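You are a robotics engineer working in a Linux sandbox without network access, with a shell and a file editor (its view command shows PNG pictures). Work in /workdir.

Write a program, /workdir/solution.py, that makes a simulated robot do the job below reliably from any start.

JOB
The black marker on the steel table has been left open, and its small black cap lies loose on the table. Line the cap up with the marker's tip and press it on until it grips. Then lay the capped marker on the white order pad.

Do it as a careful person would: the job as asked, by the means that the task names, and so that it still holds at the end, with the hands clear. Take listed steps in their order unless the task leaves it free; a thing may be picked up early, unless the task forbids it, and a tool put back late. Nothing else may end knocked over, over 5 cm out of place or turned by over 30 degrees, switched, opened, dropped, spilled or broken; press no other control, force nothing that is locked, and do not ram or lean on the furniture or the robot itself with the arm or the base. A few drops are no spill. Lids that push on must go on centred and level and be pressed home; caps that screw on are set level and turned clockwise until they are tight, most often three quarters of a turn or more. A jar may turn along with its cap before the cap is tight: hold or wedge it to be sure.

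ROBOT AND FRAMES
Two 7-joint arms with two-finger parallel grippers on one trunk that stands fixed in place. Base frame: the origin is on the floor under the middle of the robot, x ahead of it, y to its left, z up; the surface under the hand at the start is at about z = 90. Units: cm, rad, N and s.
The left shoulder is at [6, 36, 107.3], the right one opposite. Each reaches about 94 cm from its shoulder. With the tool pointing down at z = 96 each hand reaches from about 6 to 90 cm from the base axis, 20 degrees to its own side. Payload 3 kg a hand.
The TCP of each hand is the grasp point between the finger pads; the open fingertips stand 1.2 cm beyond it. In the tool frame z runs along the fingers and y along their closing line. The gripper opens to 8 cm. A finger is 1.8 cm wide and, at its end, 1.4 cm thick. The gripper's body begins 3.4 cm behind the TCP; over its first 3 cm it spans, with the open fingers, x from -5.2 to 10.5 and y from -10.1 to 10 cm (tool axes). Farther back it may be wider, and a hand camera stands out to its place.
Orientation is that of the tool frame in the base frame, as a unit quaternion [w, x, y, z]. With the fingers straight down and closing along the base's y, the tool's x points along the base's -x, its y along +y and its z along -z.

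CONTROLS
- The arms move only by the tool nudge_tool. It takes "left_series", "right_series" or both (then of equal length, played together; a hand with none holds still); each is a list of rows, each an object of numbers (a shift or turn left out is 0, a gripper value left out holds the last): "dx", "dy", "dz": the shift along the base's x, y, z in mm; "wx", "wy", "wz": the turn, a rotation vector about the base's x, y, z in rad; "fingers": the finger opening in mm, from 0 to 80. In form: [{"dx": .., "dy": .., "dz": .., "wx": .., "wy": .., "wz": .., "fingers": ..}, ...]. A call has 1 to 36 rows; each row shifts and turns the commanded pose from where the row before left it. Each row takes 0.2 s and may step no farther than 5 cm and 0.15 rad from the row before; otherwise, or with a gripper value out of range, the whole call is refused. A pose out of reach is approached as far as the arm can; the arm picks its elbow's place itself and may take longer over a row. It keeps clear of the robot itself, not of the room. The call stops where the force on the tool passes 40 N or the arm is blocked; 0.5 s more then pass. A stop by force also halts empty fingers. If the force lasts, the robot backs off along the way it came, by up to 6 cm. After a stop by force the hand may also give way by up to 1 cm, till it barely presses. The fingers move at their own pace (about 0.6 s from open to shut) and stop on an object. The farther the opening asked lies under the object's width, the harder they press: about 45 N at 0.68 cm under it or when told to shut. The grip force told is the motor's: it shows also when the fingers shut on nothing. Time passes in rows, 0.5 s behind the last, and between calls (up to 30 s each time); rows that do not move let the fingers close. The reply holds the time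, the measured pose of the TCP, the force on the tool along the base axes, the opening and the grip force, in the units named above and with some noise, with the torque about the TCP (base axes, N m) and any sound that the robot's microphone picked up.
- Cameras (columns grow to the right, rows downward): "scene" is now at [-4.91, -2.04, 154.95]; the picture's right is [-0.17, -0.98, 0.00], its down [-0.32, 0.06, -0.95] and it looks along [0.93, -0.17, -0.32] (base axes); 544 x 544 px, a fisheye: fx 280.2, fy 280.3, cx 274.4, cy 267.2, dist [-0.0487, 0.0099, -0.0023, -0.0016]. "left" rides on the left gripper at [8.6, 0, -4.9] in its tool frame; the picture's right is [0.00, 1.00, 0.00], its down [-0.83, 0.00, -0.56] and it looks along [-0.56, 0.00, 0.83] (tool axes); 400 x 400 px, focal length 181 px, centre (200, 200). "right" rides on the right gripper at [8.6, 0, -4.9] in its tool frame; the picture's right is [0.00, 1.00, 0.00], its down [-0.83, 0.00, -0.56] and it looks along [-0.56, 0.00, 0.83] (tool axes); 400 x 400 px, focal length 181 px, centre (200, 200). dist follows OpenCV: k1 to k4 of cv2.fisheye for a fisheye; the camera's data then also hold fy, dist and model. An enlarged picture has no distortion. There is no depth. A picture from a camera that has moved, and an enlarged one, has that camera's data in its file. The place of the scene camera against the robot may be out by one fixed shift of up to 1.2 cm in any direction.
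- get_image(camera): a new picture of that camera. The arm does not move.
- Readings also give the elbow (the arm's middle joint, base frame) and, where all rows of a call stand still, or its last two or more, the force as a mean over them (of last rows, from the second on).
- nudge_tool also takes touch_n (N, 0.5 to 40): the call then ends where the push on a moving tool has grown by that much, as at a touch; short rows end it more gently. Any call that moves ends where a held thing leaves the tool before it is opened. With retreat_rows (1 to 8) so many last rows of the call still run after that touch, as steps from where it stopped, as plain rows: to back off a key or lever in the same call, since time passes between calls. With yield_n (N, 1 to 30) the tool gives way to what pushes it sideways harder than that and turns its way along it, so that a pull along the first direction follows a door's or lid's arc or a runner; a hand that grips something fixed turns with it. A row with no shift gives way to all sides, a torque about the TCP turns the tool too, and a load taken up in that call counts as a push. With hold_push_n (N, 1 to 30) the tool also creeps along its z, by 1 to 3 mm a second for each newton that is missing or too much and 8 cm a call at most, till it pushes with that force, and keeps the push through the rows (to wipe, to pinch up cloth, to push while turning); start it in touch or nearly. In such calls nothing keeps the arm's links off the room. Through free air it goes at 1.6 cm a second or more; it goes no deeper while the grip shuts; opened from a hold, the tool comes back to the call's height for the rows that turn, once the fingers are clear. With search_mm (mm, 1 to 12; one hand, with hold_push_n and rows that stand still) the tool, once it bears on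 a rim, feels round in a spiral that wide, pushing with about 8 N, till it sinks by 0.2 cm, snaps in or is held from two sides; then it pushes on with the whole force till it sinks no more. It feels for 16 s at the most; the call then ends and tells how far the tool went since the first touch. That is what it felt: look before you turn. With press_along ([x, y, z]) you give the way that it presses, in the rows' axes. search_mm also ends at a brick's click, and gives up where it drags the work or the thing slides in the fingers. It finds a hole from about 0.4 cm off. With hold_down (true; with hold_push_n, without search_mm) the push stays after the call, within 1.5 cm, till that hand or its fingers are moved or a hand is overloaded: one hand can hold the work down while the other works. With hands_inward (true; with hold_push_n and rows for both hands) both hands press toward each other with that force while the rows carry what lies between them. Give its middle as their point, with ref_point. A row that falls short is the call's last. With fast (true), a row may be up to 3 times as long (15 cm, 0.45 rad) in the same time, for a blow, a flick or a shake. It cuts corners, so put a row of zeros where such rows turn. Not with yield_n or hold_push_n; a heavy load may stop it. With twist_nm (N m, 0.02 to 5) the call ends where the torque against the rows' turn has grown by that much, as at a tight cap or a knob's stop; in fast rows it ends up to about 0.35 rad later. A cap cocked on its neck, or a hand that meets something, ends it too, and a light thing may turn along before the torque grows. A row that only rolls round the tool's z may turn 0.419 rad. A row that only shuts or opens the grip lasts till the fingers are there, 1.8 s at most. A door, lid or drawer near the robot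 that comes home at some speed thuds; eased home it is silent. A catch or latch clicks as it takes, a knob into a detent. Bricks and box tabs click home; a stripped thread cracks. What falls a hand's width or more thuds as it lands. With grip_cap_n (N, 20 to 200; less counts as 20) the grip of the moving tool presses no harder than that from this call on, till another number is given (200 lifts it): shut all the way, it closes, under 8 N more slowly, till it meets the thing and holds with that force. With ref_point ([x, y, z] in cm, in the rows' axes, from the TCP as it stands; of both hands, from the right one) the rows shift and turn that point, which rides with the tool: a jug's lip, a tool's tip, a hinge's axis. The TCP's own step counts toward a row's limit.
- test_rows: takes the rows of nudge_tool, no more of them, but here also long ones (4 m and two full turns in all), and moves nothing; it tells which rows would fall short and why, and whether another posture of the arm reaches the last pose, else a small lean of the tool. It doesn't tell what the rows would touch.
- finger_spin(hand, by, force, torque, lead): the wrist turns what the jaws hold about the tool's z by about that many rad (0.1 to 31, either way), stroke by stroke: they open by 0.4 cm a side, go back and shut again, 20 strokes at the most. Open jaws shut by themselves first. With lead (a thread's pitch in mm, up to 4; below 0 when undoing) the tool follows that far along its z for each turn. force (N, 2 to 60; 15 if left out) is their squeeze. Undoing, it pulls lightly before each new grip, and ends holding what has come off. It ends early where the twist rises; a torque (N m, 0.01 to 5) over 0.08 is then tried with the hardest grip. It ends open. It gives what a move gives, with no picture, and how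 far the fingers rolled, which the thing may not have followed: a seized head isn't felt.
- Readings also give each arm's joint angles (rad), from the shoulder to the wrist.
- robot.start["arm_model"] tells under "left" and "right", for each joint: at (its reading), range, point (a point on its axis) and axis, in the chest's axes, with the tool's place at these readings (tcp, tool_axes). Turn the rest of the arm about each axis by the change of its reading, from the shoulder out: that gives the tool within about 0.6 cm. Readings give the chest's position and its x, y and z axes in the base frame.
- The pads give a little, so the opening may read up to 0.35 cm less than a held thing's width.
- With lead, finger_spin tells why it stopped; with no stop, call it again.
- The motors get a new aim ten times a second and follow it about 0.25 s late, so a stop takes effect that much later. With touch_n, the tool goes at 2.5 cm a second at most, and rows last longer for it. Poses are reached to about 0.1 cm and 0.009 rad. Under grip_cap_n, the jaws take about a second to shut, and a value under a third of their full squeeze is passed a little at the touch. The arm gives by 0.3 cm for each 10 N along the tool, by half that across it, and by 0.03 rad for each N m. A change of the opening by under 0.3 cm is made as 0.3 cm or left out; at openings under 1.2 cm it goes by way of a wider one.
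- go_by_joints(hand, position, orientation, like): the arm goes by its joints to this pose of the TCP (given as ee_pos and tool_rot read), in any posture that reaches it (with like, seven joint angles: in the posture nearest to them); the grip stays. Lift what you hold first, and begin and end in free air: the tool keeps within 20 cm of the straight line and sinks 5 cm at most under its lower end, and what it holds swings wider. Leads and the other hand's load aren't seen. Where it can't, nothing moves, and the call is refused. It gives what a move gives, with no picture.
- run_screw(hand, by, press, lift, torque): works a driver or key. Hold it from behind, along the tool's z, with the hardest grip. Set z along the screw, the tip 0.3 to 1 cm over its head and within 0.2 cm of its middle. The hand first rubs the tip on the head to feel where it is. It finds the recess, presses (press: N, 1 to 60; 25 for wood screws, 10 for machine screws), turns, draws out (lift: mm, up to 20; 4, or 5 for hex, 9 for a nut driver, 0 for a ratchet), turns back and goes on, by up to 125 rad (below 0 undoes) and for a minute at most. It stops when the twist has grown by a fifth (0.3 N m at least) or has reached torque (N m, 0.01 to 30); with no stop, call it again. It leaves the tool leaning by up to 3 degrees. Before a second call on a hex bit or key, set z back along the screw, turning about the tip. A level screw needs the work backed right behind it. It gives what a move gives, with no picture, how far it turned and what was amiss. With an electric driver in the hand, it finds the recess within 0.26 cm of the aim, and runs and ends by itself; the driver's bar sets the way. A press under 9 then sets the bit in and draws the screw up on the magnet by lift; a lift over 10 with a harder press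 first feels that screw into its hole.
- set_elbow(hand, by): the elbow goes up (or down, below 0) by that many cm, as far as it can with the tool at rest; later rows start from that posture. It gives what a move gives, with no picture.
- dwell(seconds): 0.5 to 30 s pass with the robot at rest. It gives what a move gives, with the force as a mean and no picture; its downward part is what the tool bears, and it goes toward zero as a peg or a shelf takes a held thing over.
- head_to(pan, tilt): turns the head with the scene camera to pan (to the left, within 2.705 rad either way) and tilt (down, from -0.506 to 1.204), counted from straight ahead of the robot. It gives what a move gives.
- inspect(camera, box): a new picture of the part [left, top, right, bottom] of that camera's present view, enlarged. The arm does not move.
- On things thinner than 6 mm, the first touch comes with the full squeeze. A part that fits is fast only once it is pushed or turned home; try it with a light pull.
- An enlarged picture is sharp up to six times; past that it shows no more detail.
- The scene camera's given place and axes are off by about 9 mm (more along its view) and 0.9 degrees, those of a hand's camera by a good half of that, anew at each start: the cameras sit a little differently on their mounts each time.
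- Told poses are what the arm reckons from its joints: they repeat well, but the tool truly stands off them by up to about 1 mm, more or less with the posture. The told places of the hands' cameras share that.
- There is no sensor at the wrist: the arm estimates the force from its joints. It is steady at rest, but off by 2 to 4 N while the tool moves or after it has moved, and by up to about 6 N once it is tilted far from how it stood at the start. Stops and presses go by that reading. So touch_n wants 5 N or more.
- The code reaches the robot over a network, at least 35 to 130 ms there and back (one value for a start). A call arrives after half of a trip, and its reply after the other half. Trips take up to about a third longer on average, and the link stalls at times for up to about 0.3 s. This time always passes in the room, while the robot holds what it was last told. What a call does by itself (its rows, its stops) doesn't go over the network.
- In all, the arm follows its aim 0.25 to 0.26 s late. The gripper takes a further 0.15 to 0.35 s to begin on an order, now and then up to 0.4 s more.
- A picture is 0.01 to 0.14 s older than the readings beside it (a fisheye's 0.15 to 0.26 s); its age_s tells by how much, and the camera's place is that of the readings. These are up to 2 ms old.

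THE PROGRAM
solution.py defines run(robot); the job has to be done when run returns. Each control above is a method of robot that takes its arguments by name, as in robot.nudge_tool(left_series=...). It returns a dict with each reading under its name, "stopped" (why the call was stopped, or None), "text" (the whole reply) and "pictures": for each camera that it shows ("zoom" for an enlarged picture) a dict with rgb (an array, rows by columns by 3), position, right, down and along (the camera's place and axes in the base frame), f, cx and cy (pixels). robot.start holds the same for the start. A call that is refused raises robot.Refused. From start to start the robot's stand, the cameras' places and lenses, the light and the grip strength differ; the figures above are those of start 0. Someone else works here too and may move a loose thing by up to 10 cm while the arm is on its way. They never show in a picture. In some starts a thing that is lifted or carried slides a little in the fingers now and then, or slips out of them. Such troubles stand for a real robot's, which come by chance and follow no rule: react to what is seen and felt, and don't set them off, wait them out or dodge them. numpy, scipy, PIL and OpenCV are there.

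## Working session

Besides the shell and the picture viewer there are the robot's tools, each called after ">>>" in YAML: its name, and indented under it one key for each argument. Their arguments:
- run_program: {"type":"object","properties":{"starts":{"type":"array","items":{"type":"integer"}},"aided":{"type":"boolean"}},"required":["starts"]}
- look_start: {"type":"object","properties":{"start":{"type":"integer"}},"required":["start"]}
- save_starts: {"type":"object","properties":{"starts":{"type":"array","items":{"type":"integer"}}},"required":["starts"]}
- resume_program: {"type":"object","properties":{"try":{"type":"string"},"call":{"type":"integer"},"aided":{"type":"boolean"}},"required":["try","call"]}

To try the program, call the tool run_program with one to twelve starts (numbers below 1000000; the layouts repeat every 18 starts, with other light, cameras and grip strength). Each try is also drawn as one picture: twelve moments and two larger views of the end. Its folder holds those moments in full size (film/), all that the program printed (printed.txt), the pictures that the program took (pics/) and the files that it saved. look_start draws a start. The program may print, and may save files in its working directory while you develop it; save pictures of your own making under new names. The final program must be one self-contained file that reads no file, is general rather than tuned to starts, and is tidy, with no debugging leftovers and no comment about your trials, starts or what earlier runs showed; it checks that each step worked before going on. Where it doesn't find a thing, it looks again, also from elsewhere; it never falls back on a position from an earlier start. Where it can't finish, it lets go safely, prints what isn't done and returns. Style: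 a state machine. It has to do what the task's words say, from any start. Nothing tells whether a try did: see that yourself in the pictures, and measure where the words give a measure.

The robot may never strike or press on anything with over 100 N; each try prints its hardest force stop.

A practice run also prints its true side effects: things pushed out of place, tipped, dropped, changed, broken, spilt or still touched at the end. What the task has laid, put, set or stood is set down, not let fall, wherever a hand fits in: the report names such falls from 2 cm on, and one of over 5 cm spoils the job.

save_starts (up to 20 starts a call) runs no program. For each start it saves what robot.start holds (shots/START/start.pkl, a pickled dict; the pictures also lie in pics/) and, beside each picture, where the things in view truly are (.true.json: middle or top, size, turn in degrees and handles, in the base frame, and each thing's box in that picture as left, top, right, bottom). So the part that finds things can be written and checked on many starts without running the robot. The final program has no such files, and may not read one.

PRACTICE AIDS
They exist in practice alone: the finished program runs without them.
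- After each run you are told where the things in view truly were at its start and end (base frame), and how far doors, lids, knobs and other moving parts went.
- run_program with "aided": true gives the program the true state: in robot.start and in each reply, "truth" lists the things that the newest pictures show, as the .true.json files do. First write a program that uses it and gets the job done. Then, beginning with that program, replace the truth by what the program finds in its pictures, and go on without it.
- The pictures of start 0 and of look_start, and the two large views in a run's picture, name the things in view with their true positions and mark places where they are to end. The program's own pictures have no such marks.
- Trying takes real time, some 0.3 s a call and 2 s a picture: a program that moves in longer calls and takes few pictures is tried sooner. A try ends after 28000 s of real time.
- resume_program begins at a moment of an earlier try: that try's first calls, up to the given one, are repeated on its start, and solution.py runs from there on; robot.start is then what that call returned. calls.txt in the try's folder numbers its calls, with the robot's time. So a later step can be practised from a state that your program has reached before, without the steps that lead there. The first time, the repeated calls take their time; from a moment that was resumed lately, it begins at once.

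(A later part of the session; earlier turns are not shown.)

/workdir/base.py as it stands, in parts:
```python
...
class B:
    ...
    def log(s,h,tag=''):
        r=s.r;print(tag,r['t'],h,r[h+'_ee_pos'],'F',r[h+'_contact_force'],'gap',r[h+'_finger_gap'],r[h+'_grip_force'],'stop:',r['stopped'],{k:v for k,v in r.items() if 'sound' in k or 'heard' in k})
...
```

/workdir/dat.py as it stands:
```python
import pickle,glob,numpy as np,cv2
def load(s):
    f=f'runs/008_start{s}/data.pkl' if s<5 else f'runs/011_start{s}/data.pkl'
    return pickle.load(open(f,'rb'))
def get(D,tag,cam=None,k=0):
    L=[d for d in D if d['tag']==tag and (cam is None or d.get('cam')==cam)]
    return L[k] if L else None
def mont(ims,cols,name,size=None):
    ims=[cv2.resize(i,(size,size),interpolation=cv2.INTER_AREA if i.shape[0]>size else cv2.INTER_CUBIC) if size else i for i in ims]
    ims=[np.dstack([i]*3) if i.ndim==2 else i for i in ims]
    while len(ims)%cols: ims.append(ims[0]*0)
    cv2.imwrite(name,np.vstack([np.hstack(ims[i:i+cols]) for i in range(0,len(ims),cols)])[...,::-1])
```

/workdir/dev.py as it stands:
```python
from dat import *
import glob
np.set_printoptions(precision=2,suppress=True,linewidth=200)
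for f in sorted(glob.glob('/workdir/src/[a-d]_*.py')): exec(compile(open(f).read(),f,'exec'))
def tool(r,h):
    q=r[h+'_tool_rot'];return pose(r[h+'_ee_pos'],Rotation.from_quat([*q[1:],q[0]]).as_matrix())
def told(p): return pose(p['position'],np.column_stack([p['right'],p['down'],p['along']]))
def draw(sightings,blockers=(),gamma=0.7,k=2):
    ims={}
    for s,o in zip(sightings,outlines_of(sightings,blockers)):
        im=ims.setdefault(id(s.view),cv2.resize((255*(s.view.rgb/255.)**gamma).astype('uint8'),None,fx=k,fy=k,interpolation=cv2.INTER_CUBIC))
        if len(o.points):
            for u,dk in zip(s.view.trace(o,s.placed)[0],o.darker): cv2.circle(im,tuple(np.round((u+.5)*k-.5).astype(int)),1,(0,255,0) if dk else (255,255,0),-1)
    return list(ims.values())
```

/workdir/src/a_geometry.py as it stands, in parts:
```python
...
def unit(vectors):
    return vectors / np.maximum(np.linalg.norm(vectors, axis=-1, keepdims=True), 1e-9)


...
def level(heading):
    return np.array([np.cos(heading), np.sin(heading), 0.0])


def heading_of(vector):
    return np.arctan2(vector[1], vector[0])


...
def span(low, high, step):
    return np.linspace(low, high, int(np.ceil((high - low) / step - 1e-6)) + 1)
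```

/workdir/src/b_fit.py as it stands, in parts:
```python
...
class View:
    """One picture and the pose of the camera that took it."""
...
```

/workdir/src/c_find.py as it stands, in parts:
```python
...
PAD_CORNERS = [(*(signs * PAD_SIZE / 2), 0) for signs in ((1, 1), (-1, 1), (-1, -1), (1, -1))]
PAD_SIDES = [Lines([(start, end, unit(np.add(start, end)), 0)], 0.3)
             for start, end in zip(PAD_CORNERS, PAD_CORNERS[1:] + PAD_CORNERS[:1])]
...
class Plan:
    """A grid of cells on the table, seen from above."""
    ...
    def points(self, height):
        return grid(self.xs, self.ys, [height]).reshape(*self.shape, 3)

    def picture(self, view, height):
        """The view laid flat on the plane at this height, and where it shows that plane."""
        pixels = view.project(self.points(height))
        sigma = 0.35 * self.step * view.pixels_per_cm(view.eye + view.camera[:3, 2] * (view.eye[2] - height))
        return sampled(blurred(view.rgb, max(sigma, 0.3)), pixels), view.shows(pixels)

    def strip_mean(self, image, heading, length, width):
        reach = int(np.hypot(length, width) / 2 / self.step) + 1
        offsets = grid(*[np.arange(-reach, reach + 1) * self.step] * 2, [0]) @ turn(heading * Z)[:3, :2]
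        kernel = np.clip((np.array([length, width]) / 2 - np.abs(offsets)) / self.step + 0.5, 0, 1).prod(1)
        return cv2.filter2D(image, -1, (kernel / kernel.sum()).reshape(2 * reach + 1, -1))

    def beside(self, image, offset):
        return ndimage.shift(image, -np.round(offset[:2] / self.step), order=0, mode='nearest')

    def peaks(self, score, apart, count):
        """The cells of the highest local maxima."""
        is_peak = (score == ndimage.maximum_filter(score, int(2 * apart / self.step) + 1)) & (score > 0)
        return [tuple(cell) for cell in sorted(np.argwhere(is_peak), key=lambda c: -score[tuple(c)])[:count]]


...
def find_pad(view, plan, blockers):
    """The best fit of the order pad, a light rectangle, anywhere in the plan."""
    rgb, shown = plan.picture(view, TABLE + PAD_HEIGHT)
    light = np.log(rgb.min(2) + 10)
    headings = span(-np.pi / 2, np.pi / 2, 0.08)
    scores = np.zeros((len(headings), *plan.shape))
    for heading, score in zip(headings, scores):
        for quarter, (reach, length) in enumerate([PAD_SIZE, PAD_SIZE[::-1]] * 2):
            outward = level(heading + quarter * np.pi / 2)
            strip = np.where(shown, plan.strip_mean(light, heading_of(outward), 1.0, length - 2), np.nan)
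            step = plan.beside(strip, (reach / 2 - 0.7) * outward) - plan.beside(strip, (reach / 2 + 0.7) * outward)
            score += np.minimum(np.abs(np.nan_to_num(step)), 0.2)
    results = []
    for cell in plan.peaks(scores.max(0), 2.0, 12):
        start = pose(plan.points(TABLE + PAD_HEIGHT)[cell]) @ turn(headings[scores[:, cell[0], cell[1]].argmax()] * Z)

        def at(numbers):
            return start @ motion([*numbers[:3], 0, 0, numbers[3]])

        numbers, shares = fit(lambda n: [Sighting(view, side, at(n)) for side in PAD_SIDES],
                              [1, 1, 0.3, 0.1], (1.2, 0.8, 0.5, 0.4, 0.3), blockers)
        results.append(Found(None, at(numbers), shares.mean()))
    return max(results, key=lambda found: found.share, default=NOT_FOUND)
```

```bash
cd /workdir; cat base.py collect.py; cat t_held.py t_pad.py
```

```text
import numpy as np
from scipy.spatial.transform import Rotation as Rot
np.set_printoptions(precision=2,suppress=True,linewidth=200)
def q2R(q): return Rot.from_quat([q[1],q[2],q[3],q[0]]).as_matrix()
def frame(z,x):
    z=np.array(z,float);z/=np.linalg.norm(z);x=np.array(x,float);x-=z*(x@z);x/=np.linalg.norm(x);return np.c_[x,np.cross(z,x),z]
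def down(yaw): return frame([0,0,-1],[-np.cos(yaw),-np.sin(yaw),0])
def proj(p,X):
    d=np.asarray(X,float)-p['position']
    x,y,z=d@p['right'],d@p['down'],d@p['along']
    if 'dist' in p:
        r=np.hypot(x,y);t=np.arctan2(r,z);k=p['dist'];td=t*(1+k[0]*t**2+k[1]*t**4+k[2]*t**6+k[3]*t**8)
        return np.array([p['cx']+p['f']*td*x/r,p['cy']+p['fy']*td*y/r])
    return np.array([p['cx']+p['f']*x/z,p['cy']+p['f']*y/z])
class B:
    def __init__(s,robot): s.robot=robot;s.r=robot.start;s.view={};s.cmd={}
    def pose(s,h): return np.array(s.r[h+'_ee_pos']),q2R(s.r[h+'_tool_rot'])
    def rows(s,h,pos,R,step=30,n=None,dry=False):
        p0,R0=s.cmd.get(h) or s.pose(h)
        R=R0 if R is None else R
        w=Rot.from_matrix(R@R0.T).as_rotvec()
        d=(np.array(pos)-p0)*10
        n=n or int(max(1,np.ceil(np.linalg.norm(d)/step),np.ceil(np.linalg.norm(w)/0.12)))
        D=np.diff(np.round(np.outer(np.arange(n+1)/n,d),1),axis=0);W=np.diff(np.round(np.outer(np.arange(n+1)/n,w),3),axis=0)
        if not dry: s.cmd[h]=(p0+D.sum(0)/10,R)
        return [dict(dx=d[0],dy=d[1],dz=d[2],wx=w[0],wy=w[1],wz=w[2]) for d,w in zip(D,W)]
    def log(s,h,tag=''):
        r=s.r;print(tag,r['t'],h,r[h+'_ee_pos'],'F',r[h+'_contact_force'],'gap',r[h+'_finger_gap'],r[h+'_grip_force'],'stop:',r['stopped'],{k:v for k,v in r.items() if 'sound' in k or 'heard' in k})
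    def move(s,h,pos,R=None,fingers=None,step=30,**kw):
        rows=s.rows(h,pos,R,step)
        if fingers is not None: rows[0]['fingers']=fingers
        s.r=s.robot.nudge_tool(**{h+'_series':rows},**kw);s.log(h,'move')
        if s.r['stopped']: s.cmd={}
    def grip(s,h,f,**kw):
        s.r=s.robot.nudge_tool(**{h+'_series':[dict(fingers=f),{},{}]},**kw);s.log(h,'grip')
    def img(s,cam):
        r=s.robot.get_image(camera=cam);s.last=r;s.view[cam]=r['pictures'][cam];return s.view[cam]
    def zoom(s,cam,X,half):
        p=s.img(cam)
        u=np.clip(proj(p,X),half,p['rgb'].shape[0]-half)
        r=s.robot.inspect(camera=cam,box=[int(u[0]-half),int(u[1]-half),int(u[0]+half),int(u[1]+half)])
        s.last=r
        return r['pictures']['zoom']
    def truth(s,name):
        t=s.last['truth']
        if isinstance(t,dict): t=t['things']
        for x in t:
            if x['name']==name: return x
    def show(s):
        for n in ('marker','marker cap'):
            t=s.truth(n); print('  TRUTH',n,t and (t['centre'],t['yaw'],t['tilt'],t['foot_top_z']))
import pickle
def run(robot):
    try: job(robot)
    except Exception as e:
        import traceback;print('EXC',traceback.format_exc()[-300:])
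    pickle.dump(DATA,open('data.pkl','wb'))
    print('\n'*2000)
DATA=[]
def job(robot):
    b=B(robot);T={}
    log0=b.log
    def log(h,tag):
        if b.r['stopped'] or b.r.get('heard') or tag=='grip': log0(h,tag)
    b.log=log
    def keep(tag,cam,r):
        p=list(r['pictures'].values())[0]
        tr={t['name']:t for t in r['truth'] if 'size' in t}
        for n in ('marker','marker cap','order pad','frosted bottle'):
            if n in tr:
                t=tr[n];T[n]=t
        DATA.append(dict(tag=tag,cam=cam,pic=p,truth=tr,r={k:v for k,v in b.r.items() if k not in('pictures','truth','text','arm_model')}))
        s=''
        for n,h in (('marker','right'),('marker cap','left'),('order pad',None)):
            if n in tr:
                t=tr[n];s+=f" | {n[-3:]} {t['centre']} {t['yaw']} {t['tilt']}"
                if h and b.r[h+'_grip_force']>10:
                    P,R=b.pose(h);s+=f" in {R.T@(t['centre']-P)}"
        print(b.r['t'],tag,s)
        return p
    def full(tag,cam): b.view[cam]=keep(tag,cam,robot.get_image(camera=cam))
    def box(tag,cam,bx): return keep(tag,cam,robot.inspect(camera=cam,box=[int(v) for v in bx]))
    def zoom(tag,cam,X,half):
        if cam=='scene': p=b.view['scene']
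        else:
            P,R=b.pose(cam);p=dict(position=P+R@[8.6,0,-4.9],right=R[:,1],down=R@[-.827,0,-.562],along=R@[-.562,0,.827],f=181,cx=200,cy=200)
        u=np.clip(proj(p,X),half,(544 if cam=='scene' else 400)-half)
        return box(tag,cam,[u[0]-half,u[1]-half,u[0]+half,u[1]+half])
    def both(pl,pr,Rl=None,Rr=None):
        n=max(len(b.rows('left',pl,Rl,dry=True)),len(b.rows('right',pr,Rr,dry=True)))
        b.r=robot.nudge_tool(left_series=b.rows('left',pl,Rl,n=n),right_series=b.rows('right',pr,Rr,n=n))
    b.r=robot.head_to(pan=0,tilt=0.7)
    pl,pr=b.pose('left')[0],b.pose('right')[0]
    both([pl[0],pl[1],120],[pr[0],pr[1],120])
    both([63,14,125],[63,-16,125],down(0),down(0))
    full('scene0','scene')
    for h in ('left','right'):
        full('surveyF',h);box('survey',h,[70,40,330,300] )
        box('fingerL',h,[20,230,160,370]);box('fingerR',h,[240,230,380,370])
    m=np.array(T['marker']['centre'])
    both([m[0]-13,m[1]+4,110],[48,-38,120])
    b.move('left',[m[0]-10,m[1]+3.5,103],fingers=40)
    full('capF','left')
    for k in range(3):
        cap=np.array(T['marker cap']['centre'])
        b.move('left',[cap[0]-1,cap[1],99],fingers=40)
        zoom('capnear','left',cap,80)
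        if np.linalg.norm(cap-T['marker cap']['centre'])<0.3: break
    b.move('left',[cap[0],cap[1],93.3],step=15,touch_n=8)
    zoom('capin','left',cap,70)
    if np.linalg.norm(cap-T['marker cap']['centre'])>0.3:
        print('CAP MOVED');cap=np.array(T['marker cap']['centre'])
        b.move('left',b.pose('left')[0]+[0,0,6]);b.move('left',[cap[0],cap[1],99]);b.move('left',[cap[0],cap[1],93.3],step=15,touch_n=8)
    b.grip('left',0)
    b.move('left',[cap[0],cap[1],99])
    zoom('capheld','left',b.pose('left')[0]-[0,0,1],55)
    b.move('left',[m[0]-11,m[1]+25,104])
    def mk():
        m=T['marker'];yaw=np.radians(m['yaw']+90);d=np.array([np.cos(yaw),np.sin(yaw),0]);return np.array(m['centre']),yaw,d
    m,yaw,d=mk()
    b.move('right',m-10*d+[0,0,22],down(yaw),fingers=40)
    zoom('markfar','right',m,80)
    for k in range(3):
        m,yaw,d=mk();g=m-(2.5 if m[0]-T.get('order pad')['centre'][0]<5 else 5.5)*d;gg=np.linalg.norm(g-m)
        b.move('right',[g[0],g[1],99],down(yaw))
        zoom('marknear','right',m-1.5*d,110)
        if np.linalg.norm(m-mk()[0])>0.3: continue
        b.move('right',[g[0],g[1],91.4],down(yaw),step=15,touch_n=8)
        full('markin','right')
        if np.linalg.norm(m-mk()[0])<0.3: break
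        b.move('right',[g[0],g[1],99])
    b.grip('right',0)
    b.move('right',[g[0],g[1],98])
    full('markheld','right')
    a,e=np.radians(90),np.radians(25)
    d=np.array([np.cos(a)*np.cos(e),np.sin(a)*np.cos(e),np.sin(e)])
    up=np.array([0,0,1.])-d*d[2];up/=np.linalg.norm(up);side=np.cross(up,d);M=np.array([d,up,side])
    bot=np.array(T['order pad']['centre'])*0+T.get('frosted bottle',{'centre':[75.9,0,0]})['centre']
    tip=np.array([bot[0]-16,bot[1]-6,102.])
    b.move('right',[tip[0],g[1]-2,99])
    b.move('right',tip-(6.65+gg)*d+0.65*up,frame(-up,-d))
    b.move('left',tip+12*d+[0,0,2],frame(-d,side))
    b.move('left',tip+4.5*d);b.move('left',tip+4.5*d)
    zoom('preL','left',tip-0.5*d,66);zoom('preR','right',tip-1*d,45);zoom('preS','scene',tip-2*d,45)
    if min(b.r['left_finger_gap'],b.r['right_finger_gap'])<1: print('LOST');both([63,14,125],[63,-16,125],down(0),down(0));box('survey','left',[70,40,330,300]);box('survey','right',[70,40,330,300]);return
    v=M@(np.array(T['marker cap']['centre'])-T['marker']['centre']);print('rel',v)
    p=b.cmd['left'][0]-v[1]*up-v[2]*side
    F0=np.array(b.r['right_contact_force'])@d
    b.move('left',p-(v[0]-7.8)*d,step=4)
    zoom('midL','left',tip-0.5*d,66);zoom('midR','right',tip-1*d,45);zoom('midS','scene',tip-2*d,45)
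    ok=False
    for o in [(0,0)]+[(r*np.cos(t),r*np.sin(t)) for r,n in ((.09,6),(.18,12),(.27,18)) for t in np.arange(n)*2*np.pi/n]:
        q=p+o[0]*up+o[1]*side
        b.move('left',q-(v[0]-7.7)*d,step=4);pre=b.pose('left')[0]-b.pose('right')[0];b.move('left',q-(v[0]-6.8)*d,step=3)
        F=np.array(b.r['right_contact_force'])@d-F0;print('poke',np.array(o),round(F,1));DATA.append(dict(tag='poke',F=F,pre=pre,post=b.pose('left')[0]-b.pose('right')[0],r=b.r))
        if F>-2.5: ok=True;break
        b.move('left',q-(v[0]-7.7)*d,step=4)
    if not ok: return
    b.move('left',q-(v[0]-3.9)*d,step=3);log0('right','pressed')
    b.move('left',q-(v[0]-5.4)*d,step=3);log0('right','eased')
    b.grip('left',45)
    b.move('left',b.pose('left')[0]+5*d)
    zoom('doneS','scene',tip-2*d,45);zoom('doneL','left',tip-0.5*d,66)
    b.move('left',[45,25,112]);b.move('left',[45,32,120],down(0))
    pad=np.array(T['order pad']['centre'])
    b.move('right',[tip[0]-2,tip[1]-4,101],down(0))
    b.move('right',[pad[0]-9,pad[1],102]);full('padF','right');pad=np.array(T['order pad']['centre'])
    b.move('right',[pad[0]-gg-1,pad[1],97]);full('padF2','right');pad=np.array(T['order pad']['centre'])
    b.move('right',[pad[0]-gg-1,pad[1],96]);b.move('right',[pad[0]-gg-1,pad[1],92.5],step=5,touch_n=5)
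    b.grip('right',35);b.move('right',b.pose('right')[0]+[0,0,4]);b.move('right',b.pose('right')[0]+[-6,0,14])
    zoom('end','right',pad,80)
from dev import *
import time,sys
CAL=pickle.load(open('cal.pkl','rb'));ims=[]
a,e=np.radians(90),np.radians(25);d=np.array([0,np.cos(e),np.sin(e)]);up=np.array([0,-np.sin(e),np.cos(e)]);side=np.cross(up,d);M=np.array([d,up,side])
for s in range(1,17):
    D=load(s)
    if get(D,'midL') is None: continue
    mi=get(D,'markin',k=-1);gg=-(inverse(tool(mi['r'],'right'))@np.r_[mi['truth']['marker']['centre'],1])[0]
    holds=[Hold(CAP,pose([0,0,3.3])),Hold(MARKER,aimed([-gg+MARKER.middle,0,.65],-X,Z))]
    for tag,play in (('pre',1.5),('mid',0.4)):
        ds=[get(D,tag+c) for c in 'LRS'];T=[tool(ds[0]['r'],h) for h in ('left','right')]
        V=[View(x['pic'],t@CAL[s,h]) for x,t,h in zip(ds,T,('left','right'))]+[View(ds[2]['pic'],told(ds[2]['pic']))]
        bl=[(Boxes(fingers(w)+[[(-2.6,2.6),(-10,10),(-10,-3.6)]]),t) for w,t in zip((1.75,1.55),T)];t0=time.time()
        sh,holds,(C,K),S=measure_holds(V,T,holds,bl,play)
        neck=moved(K,1.8*Z);off=neck-C[:3,3];off-=K[:3,2]*(off@K[:3,2])
        tr={**ds[0]['truth'],**ds[1]['truth']}
        print(s,tag,sh.ravel(),'gap %.2f'%((C[:3,3]-K[:3,3])@K[:3,2]),'off',(M@off)[1:],'ang',np.degrees(M@(C[:3,2]+K[:3,2]))[1:].round(1),'kdir',np.degrees(M@K[:3,2])[1:].round(1),'err',M@(moved(K,MARKER.middle*Z)-tr['marker']['centre']),M@(moved(C,CAP.middle*Z)-tr['marker cap']['centre']),round(time.time()-t0,1))
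        if str(s) in sys.argv: ims+=draw(S,bl)
    P=[x for x in D if x['tag']=='poke']
    if P: 
        O=[(0,0)]+[(r*np.cos(t),r*np.sin(t)) for r,n in ((.09,6),(.18,12),(.27,18)) for t in np.arange(n)*2*np.pi/n]
        print('    pokes',len(P),np.array(O[len(P)-1]),round(P[-1]['F'],1))
if ims: mont(ims,3,'/tmp/a.png',560)
from dev import *
import time,dev
CAL=pickle.load(open('cal.pkl','rb'))
_F=dev.Found;ALL=[]
def hook(*a): ALL.append(_F(*a));return ALL[-1]
dev.Found=hook
for s in range(1,17):
    D=load(s);out=str(s);t0=time.time()
    for tag,h in (('survey','left'),('surveyF','right'),('surveyF','left'),('survey','right'),('end','right')):
        d=get(D,tag,h)
        if d is None or 'order pad' not in d['truth']: continue
        T=tool(d['r'],h);V=View(d['pic'],T@CAL[s,h]);bl=[(Boxes(fingers(d['r'][h+'_finger_gap'])),T)]
        if 'pad' in tag: bl+=[(CAPPED,T@aimed([-5.8,0,.65],-X,Y))]
        c=np.array(d['truth']['order pad']['centre']);plan=Plan((45,-45),(100,45),.4);ALL.clear()
        f=find_pad(V,plan,bl);far=max([x.share for x in ALL if np.linalg.norm(x.placed[:3,3]-c)>3]+[0])
        out+=f" | {(f.placed[:3,3]-c).round(1)} {np.degrees(heading_of(f.placed[:3,0])):.0f} {f.share:.2f} ({far:.2f})"
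    print(out,round(time.time()-t0))
```

```bash
cd /workdir; python - <<'E'
import re
s=open('src/c_find.py').read()
s=s.replace("score += np.minimum(np.abs(np.nan_to_num(step)), 0.2)","score += np.clip(np.nan_to_num(step), -0.05, 0.2)")
s=s.replace("plan.peaks(scores.max(0), 2.0, 12)","plan.peaks(scores.max(0), 2.0, 5)")
s=s.replace("unit(np.add(start, end)), 0)], 0.3)","unit(np.add(start, end)), -1)], 0.3)")
open('src/c_find.py','w').write(s)
E
python t_pad.py; python - <<'E'
import sys;sys.path.insert(0,'/workdir')
import os;os.chdir('/workdir')
from dat import *
ims=[]
for s in (4,8,5):
    D=load(s)
    for t,h in (('surveyF','left'),('surveyF','right'),('end','right')):
        d=get(D,t,h)
        ims.append(d['pic']['rgb'][...,:3] if d else np.zeros((400,400,3),'uint8'))
mont(ims,3,'/tmp/a.png',400)
E
```

```text
1 | [-0.1  0.1 -0. ] 24 0.97 (0.18) | [ 0.1 -0.3  0.5] 24 0.92 (0.00) | [-11.8 -20.8   1. ] -60 0.45 (0.45) | [-25.3 -42.9   0.1] -33 0.22 (0.22) | [0.2 0.  0.2] 24 0.96 (0.00) 3
2 | [-0.1  0.3  0.1] 24 0.97 (0.00) | [ 0.2 -0.2  0.3] 24 0.97 (0.00) | [ -9.1 -20.2   0.3] -67 0.52 (0.52) | [-19.4 -43.8   0.2] -26 0.23 (0.23) 2
3 | [ 0.   0.1 -0.1] 24 0.97 (0.00) | [-0.1 -0.2  0.4] 25 0.97 (0.00) | [ 0.   0.1 -0.2] 24 0.98 (0.00) | [-20.  -37.8   0.2] -37 0.29 (0.29) | [0.2 0.1 0.1] 24 0.96 (0.00) 3
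4 | [-12.1 -18.7  -0.2] -43 0.35 (0.35) | [-0.3 -0.   0.4] 24 0.94 (0.00) | [ -9.  -21.7   0. ] -43 0.44 (0.44) | [-25.5 -43.4   0.1] -51 0.17 (0.17) 2
5 | [-0.   0.   0.2] 24 0.98 (0.00) | [ 0.2 -0.1  0.1] 24 0.96 (0.00) | [ -7.6 -26.8  -0.2] -68 0.32 (0.32) | [ -5.5 -43.6   0. ] -63 0.40 (0.40) | [0.2 0.1 0.1] 24 0.96 (0.00) 3
6 | [ 0.1 -0.1  0. ] 23 0.97 (0.00) | [ 0.  -0.1  0.3] 24 0.96 (0.00) | [ 0.2 -0.   0.1] 23 1.00 (0.00) | [ -8.9 -38.3   0.1] -45 0.17 (0.17) | [0.1 0.1 0.2] 24 0.96 (0.00) 3
7 | [0.5 0.1 0.3] 24 0.97 (0.00) | [ 0.  -0.   0.3] 24 0.95 (0.00) | [-13.4 -23.6   0.9] 8 0.37 (0.37) | [16.6 -1.8 -0.6] -23 0.31 (0.31) | [ 0.1  0.1 -0. ] 24 0.96 (0.56) 3
8 | [ 0.5 -0.1  0.3] 24 0.97 (0.00) | [ 0.3 -0.3  0.3] 24 0.95 (0.00) | [ -7.3 -27.2  -0.1] -70 0.29 (0.29) | [ -5.5 -43.7   0.1] -63 0.42 (0.42) | [-4.1  2.9  0. ] -42 0.27 (0.27) 3
9 | [ 0.  -0.1  0.1] 23 0.97 (0.00) | [ 0.1 -0.2  0.1] 24 0.97 (0.00) | [ 0.  -0.1  0. ] 23 1.00 (0.42) | [ -9.  -38.5   0. ] -46 0.16 (0.16) 2
10 | [-0.2  0.3  0.1] 24 0.97 (0.19) | [-0.1 -0.1  0.4] 24 0.95 (0.00) | [-13.5 -23.8   0.9] 11 0.36 (0.36) | [-10.3 -41.9  -0.5] 27 0.47 (0.47) | [-0.   0.1  0.2] 24 0.96 (0.00) 3
11 | [ 0.1 -0.   0.1] 24 0.97 (0.00) | [-0.2 -0.1  0.6] 25 0.94 (0.00) | [ -8.2 -25.5  -0.6] -69 0.39 (0.39) | [31.6  5.9  0.4] 30 0.40 (0.40) | [0.1 0.2 0.2] 25 0.96 (0.00) 3
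12 | [0.1 0.2 0. ] 24 0.97 (0.00) | [-0.  0. -0.] 24 0.96 (0.00) | [-12.9 -23.3   0.3] 18 0.38 (0.38) | [-11.4 -44.2   0.1] -67 0.26 (0.26) | [0.1 0.1 0. ] 24 0.96 (0.00) 3
13 | [0.1 0.1 0.1] 24 0.97 (0.00) | [ 0.3 -0.3  0. ] 24 0.95 (0.00) | [ -8.  -27.    0.1] -73 0.38 (0.38) | [ -5.7 -43.7   0.1] -64 0.40 (0.40) 2
14 | [0.2 0.  0.2] 24 0.97 (0.00) | [0.2 0.1 0.2] 25 0.95 (0.00) | [ -7.8 -26.6  -0.3] -71 0.34 (0.34) | [ -5.2 -43.3   0.1] -63 0.39 (0.39) 2
15 | [0.  0.1 0.2] 24 0.97 (0.00) | [ 0.2 -0.1  0.3] 25 0.94 (0.00) | [0.  0.1 0.3] 24 1.00 (0.33) | [ -5.2 -43.5   0.1] -62 0.40 (0.40) | [0.2 0.1 0.3] 24 0.96 (0.47) 3
16 | [ 0.1 -0.   0.1] 24 0.98 (0.00) | [-0.1  0.1  0.2] 25 0.95 (0.00) | [ -7.7 -27.4   0.1] -72 0.35 (0.35) | [ -5.4 -43.4   0. ] -63 0.42 (0.42) | [0.1 0.2 0.1] 25 0.96 (0.00) 3
```

View /tmp/a.png

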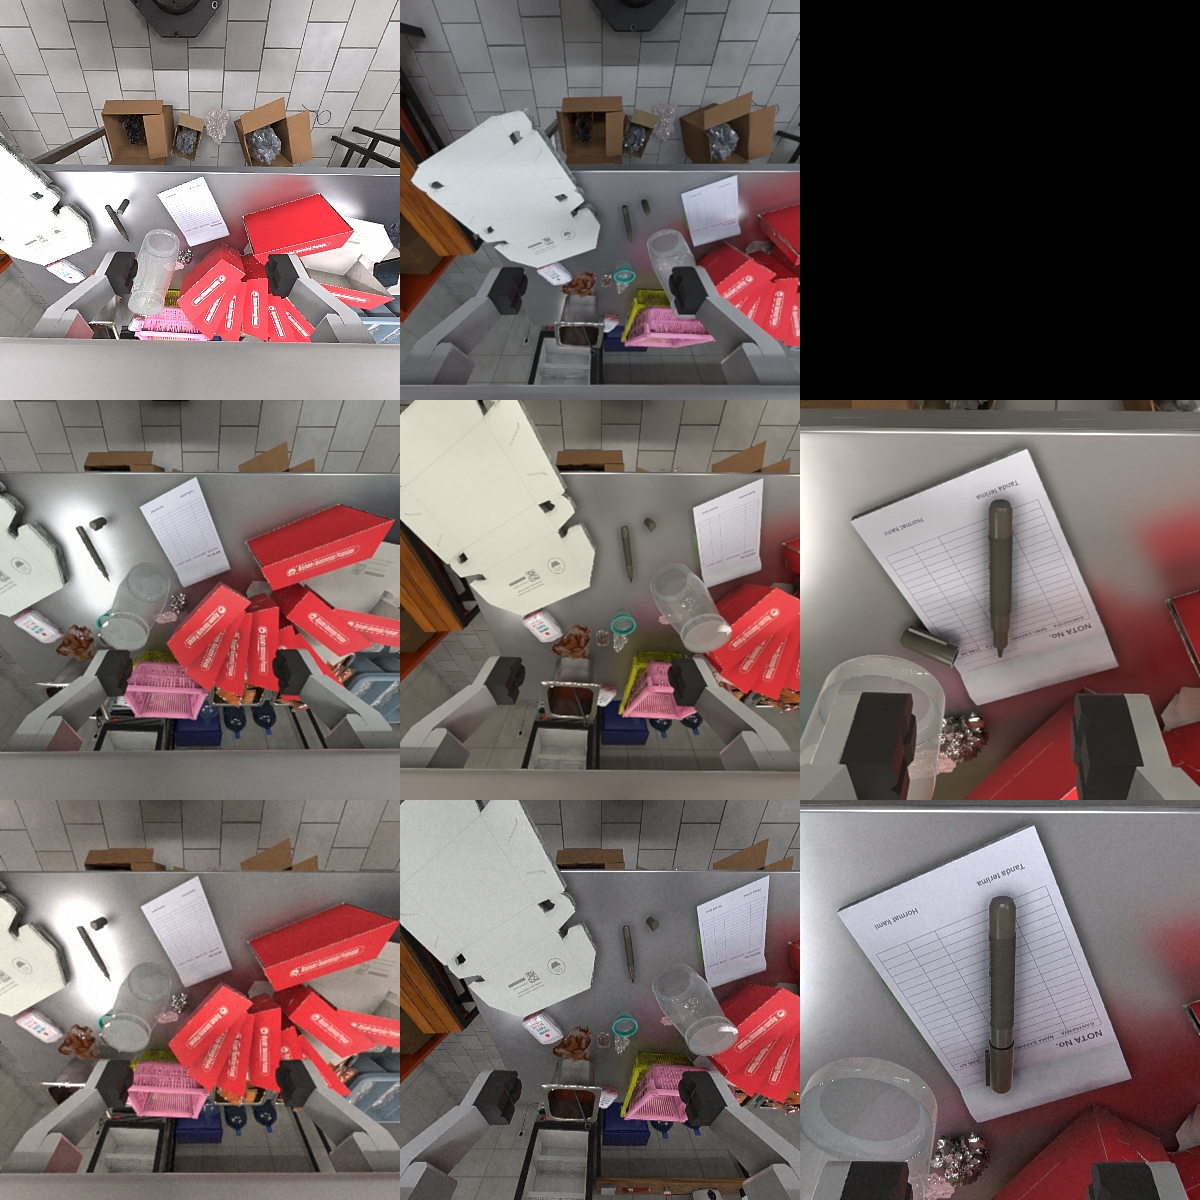

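```bash
cd /workdir; cat > t_dbg.py <<'E'
from dev import *
CAL=pickle.load(open('cal.pkl','rb'));ims=[]
for s,tag,h in ((5,'surveyF','left'),(7,'surveyF','left'),(4,'survey','left')):
    D=load(s);d=get(D,tag,h);T=tool(d['r'],h);view=View(d['pic'],T@CAL[s,h]);plan=Plan((45,-45),(100,45),.4)
    rgb, shown = plan.picture(view, TABLE + PAD_HEIGHT)
    light = np.log(rgb.min(2) + 10)
    headings = span(-np.pi / 2, np.pi / 2, 0.08)
    scores = np.zeros((len(headings), *plan.shape))
    for heading, score in zip(headings, scores):
        for quarter, (reach, length) in enumerate([PAD_SIZE, PAD_SIZE[::-1]] * 2):
            outward = level(heading + quarter * np.pi / 2)
            strip = np.where(shown, plan.strip_mean(light, heading_of(outward), 1.0, length - 2), np.nan)
            step = plan.beside(strip, (reach / 2 - 0.7) * outward) - plan.beside(strip, (reach / 2 + 0.7) * outward)
            score += np.clip(np.nan_to_num(step), -0.05, 0.2)
    print(s,d['truth']['order pad']['centre'])
    for cell in plan.peaks(scores.max(0), 2.0, 14): print('  ',plan.points(0)[cell][:2],scores.max(0)[cell].round(2),np.degrees(headings[scores[:,cell[0],cell[1]].argmax()]).round())
    ims+=[cv2.resize(rgb.astype('uint8'),None,fx=3,fy=3),cv2.resize((np.clip(scores.max(0),0,.8)*318).astype('uint8'),None,fx=3,fy=3)]
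mont(ims,2,'/tmp/a.png')
E
python t_dbg.py
```

```text
5 [65.8, 11.8, 90.7]
   [ 57.4 -14.6] 0.8 -68.0
   [ 57.4 -14.2] 0.8 -68.0
   [ 57.8 -14.6] 0.8 -68.0
   [ 57.8 -14.2] 0.8 -68.0
   [ 58.2 -15. ] 0.8 -63.0
   [ 58.2 -14.6] 0.8 -68.0
   [ 58.2 -14.2] 0.8 -68.0
   [ 58.2 -13.8] 0.8 -68.0
   [ 58.6 -15. ] 0.8 -63.0
   [ 58.6 -14.6] 0.8 -63.0
   [ 58.6 -14.2] 0.8 -63.0
   [ 59.  -14.6] 0.8 -63.0
   [ 59.  -14.2] 0.8 -63.0
   [65.  11.4] 0.8 14.0
7 [70.8, 11.8, 90.7]
   [ 57.4 -11.8] 0.8 9.0
   [ 57.4 -11.4] 0.8 14.0
   [ 57.4 -11. ] 0.8 14.0
   [ 57.8 -12.2] 0.8 9.0
   [ 57.8 -11.8] 0.8 14.0
   [ 57.8 -11.4] 0.8 14.0
   [ 58.2 -12.2] 0.8 14.0
   [ 58.2 -11.8] 0.8 14.0
   [ 58.6 -12.2] 0.8 14.0
   [ 59.  -12.2] 0.8 14.0
   [70.2 12.2] 0.8 14.0
   [70.6 11.4] 0.8 14.0
   [70.6 11.8] 0.8 14.0
   [70.6 12.2] 0.8 14.0
4 [70.8, 11.8, 90.7]
   [58.6 -7. ] 0.8 -45.0
   [60.2 -7.8] 0.8 -50.0
   [60.6 -7.8] 0.8 -50.0
   [60.6 -7.4] 0.8 -50.0
   [61.  -7.8] 0.8 -50.0
   [61.4 -8.6] 0.8 -54.0
   [61.8 -8.6] 0.8 -54.0
   [70.6 11.8] 0.8 27.0
   [70.6 12.2] 0.8 22.0
   [70.6 12.6] 0.8 14.0
   [71. 11.] 0.8 27.0
   [71.  11.4] 0.8 14.0
   [71.  11.8] 0.8 14.0
   [71.  12.2] 0.8 14.0
```

View /tmp/a.png

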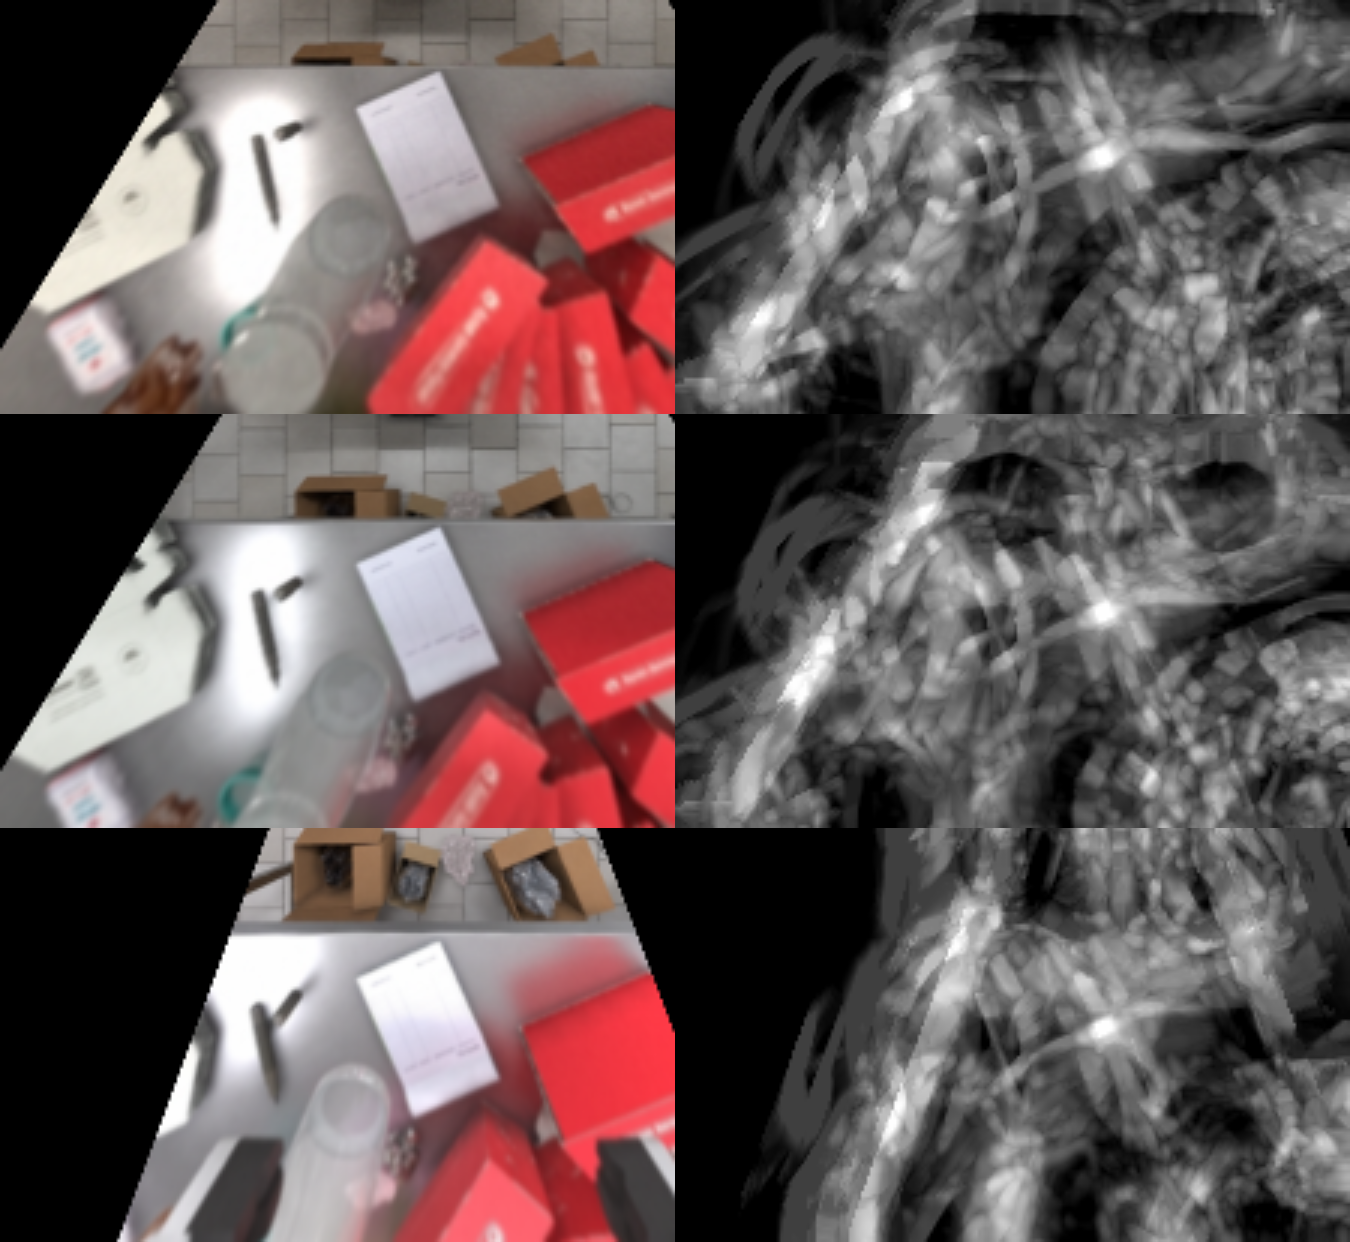

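```bash
cd /workdir; python - <<'E'
s=open('src/c_find.py').read()
s=s.replace("""    light = np.log(rgb.min(2) + 10)
    headings = span(-np.pi / 2""","""    light = np.log(rgb.min(2) + 10)
    shown = ndimage.binary_erosion(shown, iterations=3)
    light = light[tuple(ndimage.distance_transform_edt(~shown, return_distances=False, return_indices=True))]
    headings = span(-np.pi / 2""")
s=s.replace("score += np.clip(np.nan_to_num(step), -0.05, 0.2)","score += np.nan_to_num(np.maximum(step, -0.03) / (np.abs(step) + 0.15))")
s=s.replace("plan.peaks(scores.max(0), 2.0, 5)","plan.peaks(scores.max(0), 3.0, 8)")
open('src/c_find.py','w').write(s)
E
python t_pad.py
```

```text
1 | [-0.1  0.1 -0. ] 24 0.97 (0.68) | [ 0.1 -0.3  0.5] 24 0.91 (0.64) | [-0.1  0.1 -0. ] 24 0.99 (0.70) | [-0.2 -0.4  0.8] 24 0.75 (0.45) | [0.2 0.  0.2] 24 0.96 (0.59) 3
2 | [-0.1  0.3  0.1] 24 0.97 (0.64) | [ 0.2 -0.2  0.3] 24 0.97 (0.71) | [-0.1  0.3  0.2] 24 0.99 (0.69) | [ -9.5 -41.9  -0.3] 27 0.50 (0.50) 3
3 | [ 0.   0.1 -0.1] 24 0.97 (0.66) | [-0.1 -0.2  0.4] 25 0.97 (0.51) | [ 0.   0.1 -0.2] 24 0.98 (0.52) | [-0.2 -0.2  0.5] 24 0.75 (0.43) | [0.2 0.1 0.1] 24 0.96 (0.61) 3
4 | [0.4 0.1 0.5] 24 0.97 (0.68) | [-0.3 -0.   0.4] 24 0.94 (0.66) | [0.4 0.1 0.4] 24 0.99 (0.79) | [-0.4 -0.1  0.5] 24 0.75 (0.46) 3
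5 | [-0.   0.   0.2] 24 0.97 (0.64) | [ 0.2 -0.1  0.1] 24 0.95 (0.57) | [-0.1  0.   0.2] 24 1.00 (0.64) | [20.  -2.   0.7] 39 0.50 (0.50) | [0.2 0.1 0.1] 24 0.96 (0.61) 3
6 | [ 0.1 -0.1  0. ] 23 0.97 (0.45) | [ 0.  -0.1  0.3] 24 0.96 (0.61) | [ 0.2 -0.   0.1] 23 1.00 (0.58) | [ 0.  -0.1  0.3] 24 0.74 (0.52) | [0.1 0.1 0.2] 24 0.96 (0.58) 3
7 | [0.5 0.1 0.3] 24 0.97 (0.63) | [ 0.  -0.   0.3] 24 0.95 (0.53) | [0.5 0.1 0.4] 24 1.00 (0.69) | [-0.  -0.1  0.4] 24 0.73 (0.69) | [ 0.1  0.1 -0. ] 24 0.96 (0.62) 3
8 | [ 0.5 -0.1  0.3] 24 0.97 (0.60) | [ 0.3 -0.3  0.3] 24 0.95 (0.59) | [ 0.5 -0.1  0.3] 24 1.00 (0.66) | [ 21.3 -44.9  -0.3] 27 0.48 (0.48) | [ 0.2 -0.1  0.2] 24 0.93 (0.63) 3
9 | [ 0.  -0.1  0.1] 23 0.97 (0.55) | [ 0.1 -0.2  0.1] 24 0.97 (0.57) | [ 0.  -0.1  0. ] 23 1.00 (0.57) | [ 0.1 -0.3  0.2] 24 0.75 (0.49) 3
10 | [-0.2  0.3  0.1] 24 0.97 (0.62) | [-0.1 -0.1  0.4] 24 0.95 (0.61) | [-0.2  0.3  0.2] 24 1.00 (0.64) | [-0.1 -0.1  0.4] 24 0.73 (0.35) | [-0.   0.1  0.2] 24 0.96 (0.61) 3
11 | [ 0.1 -0.   0.1] 24 0.97 (0.63) | [-0.2 -0.1  0.6] 25 0.94 (0.50) | [ 0.1 -0.   0.1] 24 1.00 (0.69) | [ 19.5 -43.9   1. ] 29 0.44 (0.44) | [0.1 0.2 0.2] 25 0.96 (0.62) 3
12 | [0.1 0.2 0. ] 24 0.97 (0.65) | [-0.  0. -0.] 24 0.96 (0.54) | [0.1 0.2 0.1] 24 1.00 (0.67) | [-0.  -0.   0.1] 24 0.74 (0.61) | [0.1 0.1 0. ] 24 0.96 (0.61) 3
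13 | [0.1 0.1 0.1] 24 0.97 (0.62) | [ 0.3 -0.3  0. ] 24 0.95 (0.62) | [0.  0.1 0.2] 24 1.00 (0.64) | [ 0.3 -0.3  0.1] 24 0.73 (0.49) 2
14 | [0.2 0.  0.2] 24 0.97 (0.66) | [0.2 0.1 0.2] 25 0.95 (0.54) | [0.2 0.  0.1] 24 1.00 (0.69) | [ 20.9 -43.5   0.2] 23 0.49 (0.49) 2
15 | [0.  0.1 0.2] 24 0.97 (0.66) | [ 0.2 -0.1  0.3] 25 0.94 (0.55) | [0.  0.1 0.3] 24 1.00 (0.66) | [ 21.1 -43.9   0.1] 23 0.51 (0.51) | [0.2 0.1 0.3] 24 0.96 (0.56) 3
16 | [ 0.1 -0.   0.1] 24 0.98 (0.64) | [-0.1  0.1  0.2] 25 0.95 (0.56) | [ 0.1 -0.   0.2] 24 1.00 (0.69) | [ 19.4 -43.6   1.1] 29 0.51 (0.51) | [0.1 0.2 0.1] 25 0.96 (0.64) 3
```

```bash
cd /workdir; python - <<'E'
from dev import *
D=load(5)
d=get(D,'midL');print(d['r']);print({k:(v if k!='rgb' else v.shape) for k,v in d['pic'].items()})
d=get(D,'scene0');print({k:(v if k!='rgb' else v.shape) for k,v in d['pic'].items()})
S=pickle.load(open('shots/5/start.pkl','rb'));print(S.keys(),{k:(v if k!='rgb' else v.shape) for k,v in S['pictures']['left'].items()})
C=pickle.load(open('cloud.pkl','rb'));print(type(C),[(k,getattr(v,'shape',None)) for k,v in C.items()])
E
grep -v '^$' runs/011_start8/printed.txt | tail -22 | cut -c1-220; grep -h -i -E "pressed|eased" runs/011_start*/printed.txt | cut -c1-200; ls runs/014_start2; tail -8 runs/014_start2/calls.txt | cut -c1-200
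```

```text
{'stopped': None, 't': 41.7, 'left_ee_pos': [59.91, -2.28, 103.0], 'left_tool_rot': [0.001, 0.001, 0.844, -0.537], 'left_contact_force': [-1.5, 0.0, 1.2], 'left_torque': [0.25, 0.17, 0.04], 'left_finger_gap': 1.71, 'left_grip_force': 43.8, 'left_joint angles': [0.171, 0.302, 0.291, 1.998, 1.428, 0.901, -0.585], 'left_elbow': [22.31, 30.79, 135.1], 'right_ee_pos': [59.9, -12.87, 98.71], 'right_tool_rot': [0.153, -0.688, 0.692, 0.155], 'right_contact_force': [0.8, -0.8, -1.0], 'right_torque': [0.08, 0.08, -0.18], 'right_finger_gap': 1.35, 'right_grip_force': 43.8, 'right_joint angles': [-0.049, 0.178, 0.382, 2.136, 0.518, 0.766, -1.607], 'right_elbow': [19.31, -33.59, 137.0], "left joints allow a turn about the tool's z of": [2.967, -2.618], 'chest position': [0.0, 0.0, 107.3], 'chest axes': [[1.0, 0.0, 0.0], [0.0, 1.0, 0.0], [0.0, 0.0, 1.0]], 'head pan, tilt': [0.002, 0.7]}
{'position': array([ 51.28,   2.09, 104.99]), 'right': array([-0.  ,  0.42, -0.91]), 'down': array([0.83, 0.51, 0.24]), 'along': array([ 0.56, -0.75, -0.35]), 'f': 547.9, 'cx': 200.0, 'cy': 63.6, 'age_s': 0.096, 'rgb': (400, 400, 3)}
{'position': array([ -6.  ,   0.02, 150.82]), 'right': array([ 0., -1.,  0.]), 'down': array([-0.64, -0.  , -0.76]), 'along': array([ 0.76,  0.  , -0.64]), 'f': 280.2, 'cx': 274.4, 'cy': 267.2, 'fy': 280.3, 'dist': array([-0.05,  0.01, -0.  , -0.  ]), 'model': 'fisheye', 'age_s': 0.168, 'rgb': (544, 544, 3)}
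dict_keys(['stopped', 'text', 't', 'left_ee_pos', 'left_tool_rot', 'left_contact_force', 'left_torque', 'left_finger_gap', 'left_grip_force', 'left_joint angles', 'left_elbow', 'right_ee_pos', 'right_tool_rot', 'right_contact_force', 'right_torque', 'right_finger_gap', 'right_grip_force', 'right_joint angles', 'right_elbow', 'chest position', 'chest axes', 'head pan, tilt', 'pictures', 'arm_model']) {'position': array([ 39.57,  20.08, 114.15]), 'right': array([-0.,  1.,  0.]), 'down': array([0.83, 0.  , 0.56]), 'along': array([ 0.56,  0.  , -0.83]), 'f': 180.8, 'cx': 200.0, 'cy': 200.0, 'age_s': 0.113, 'rgb': (400, 400, 3)}
<class 'dict'> [(6, None), (7, None), (5, None), (12, None)]
poke [-0.05 -0.08] -10.7
poke [ 0.05 -0.08] -13.1
poke [0.18 0.  ] -12.6
poke [0.16 0.09] -12.4
poke [0.09 0.16] -13.4
poke [0.   0.18] -12.9
poke [-0.09  0.16] -11.9
poke [-0.16  0.09] -14.9
poke [-0.18  0.  ] -13.4
poke [-0.16 -0.09] -12.9
poke [-0.09 -0.16] -13.2
poke [-0.   -0.18] -13.3
poke [ 0.09 -0.16] 0.1
pressed 105.3 right [61.27, -16.41, 97.14] F [0.3, -24.2, -9.8] gap 1.36 27.0 stop: None {}
eased 106.9 right [61.12, -15.6, 97.41] F [-0.8, -10.8, -2.5] gap 1.36 27.1 stop: None {}
grip 108.5 left [61.23, -3.65, 101.73] F [-0.1, 2.4, 0.3] gap 4.52 0.1 stop: None {}
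109.5 doneS  | ker [61.0, -9.8, 98.2] 45.0 74 in [-5.19  0.07  1.66] | cap [69.7, 6.6, 91.4] -133.0 107 | pad [65.8, 11.8, 90.7] -66.0 0
109.5 doneL  | ker [61.0, -9.8, 98.2] 45.0 74 in [-5.19  0.07  1.66] | cap [69.7, 6.6, 91.4] -133.0 107 | pad [65.8, 11.8, 90.7] -66.0 0
120.7 padF  | ker [61.9, 11.9, 100.3] -122.0 100 in [-5.04  0.08  1.72] | cap [69.7, 6.6, 91.4] -133.0 107 | pad [65.8, 11.8, 90.7] -66.0 0
121.8 padF2  | ker [64.4, 11.9, 95.4] -122.0 100 in [-5.11  0.05  1.63] | cap [69.7, 6.6, 91.4] -133.0 107 | pad [65.8, 11.8, 90.7] -66.0 0
grip 126.5 right [59.28, 11.77, 92.53] F [2.7, 1.3, 1.0] gap 3.48 0.0 stop: None {}
129.3 end  | ker [64.4, 11.9, 91.4] -90.0 90 | cap [69.8, 6.6, 91.4] -135.0 107 | pad [66.0, 11.8, 90.7] -66.0 0
pressed 83.0 right [65.04, -13.62, 98.38] F [-0.1, -14.7, -8.9] gap 1.38 27.2 stop: None {'heard': 'snap'}
eased 84.6 right [64.9, -12.9, 98.66] F [-2.9, -2.0, -3.5] gap 1.38 26.8 stop: None {}
pressed 44.6 right [60.01, -13.57, 98.46] F [1.3, -13.4, -7.5] gap 1.38 25.2 stop: None {'heard': 'snap'}
eased 46.4 right [59.88, -12.9, 98.77] F [-0.2, -2.3, -2.5] gap 1.38 24.5 stop: None {}
pressed 51.1 right [65.03, -13.67, 98.36] F [-1.7, -16.0, -5.9] gap 1.36 32.2 stop: None {'heard': 'snap'}
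eased 52.8 right [64.88, -12.97, 98.7] F [-2.0, -4.0, 0.5] gap 1.36 31.9 stop: None {}
pressed 80.5 right [60.1, -13.69, 98.61] F [2.7, -20.8, -4.6] gap 1.36 28.2 stop: None {}
eased 82.4 right [59.97, -13.17, 98.79] F [0.3, -9.8, -0.9] gap 1.36 28.9 stop: None {}
pressed 87.6 right [60.07, -13.66, 98.41] F [3.4, -15.7, -5.7] gap 1.33 45.1 stop: None {'heard': 'snap'}
eased 89.2 right [59.89, -12.93, 98.69] F [-0.2, -2.8, 0.8] gap 1.33 45.0 stop: None {}
pressed 46.8 right [60.02, -13.62, 98.37] F [1.9, -20.1, -9.7] gap 1.35 44.2 stop: None {'heard': 'snap'}
eased 48.6 right [59.86, -13.0, 98.64] F [-0.5, -6.7, -1.7] gap 1.35 43.9 stop: None {}
pressed 58.8 right [60.06, -18.65, 98.41] F [1.5, -13.9, -5.8] gap 1.36 31.9 stop: None {'heard': 'snap'}
eased 60.6 right [59.92, -17.97, 98.7] F [-0.1, 0.7, 0.5] gap 1.36 32.5 stop: None {}
pressed 58.1 right [65.03, -13.58, 98.39] F [1.6, -12.9, -5.5] gap 1.38 25.0 stop: None {'heard': 'snap'}
eased 59.9 right [64.88, -12.89, 98.74] F [-1.5, -4.5, 0.6] gap 1.38 25.4 stop: None {}
pressed 105.3 right [61.27, -16.41, 97.14] F [0.3, -24.2, -9.8] gap 1.36 27.0 stop: None {}
eased 106.9 right [61.12, -15.6, 97.41] F [-0.8, -10.8, -2.5] gap 1.36 27.1 stop: None {}
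calls.txt
data.pkl
film
film.png
pics
printed.txt
solution.py
5 6.5 s nudge_tool
6 8.0 s nudge_tool
7 8.1 s inspect
8 11.6 s nudge_tool
9 11.7 s inspect
10 15.1 s nudge_tool
11 19.1 s nudge_tool
12 19.2 s inspect
```

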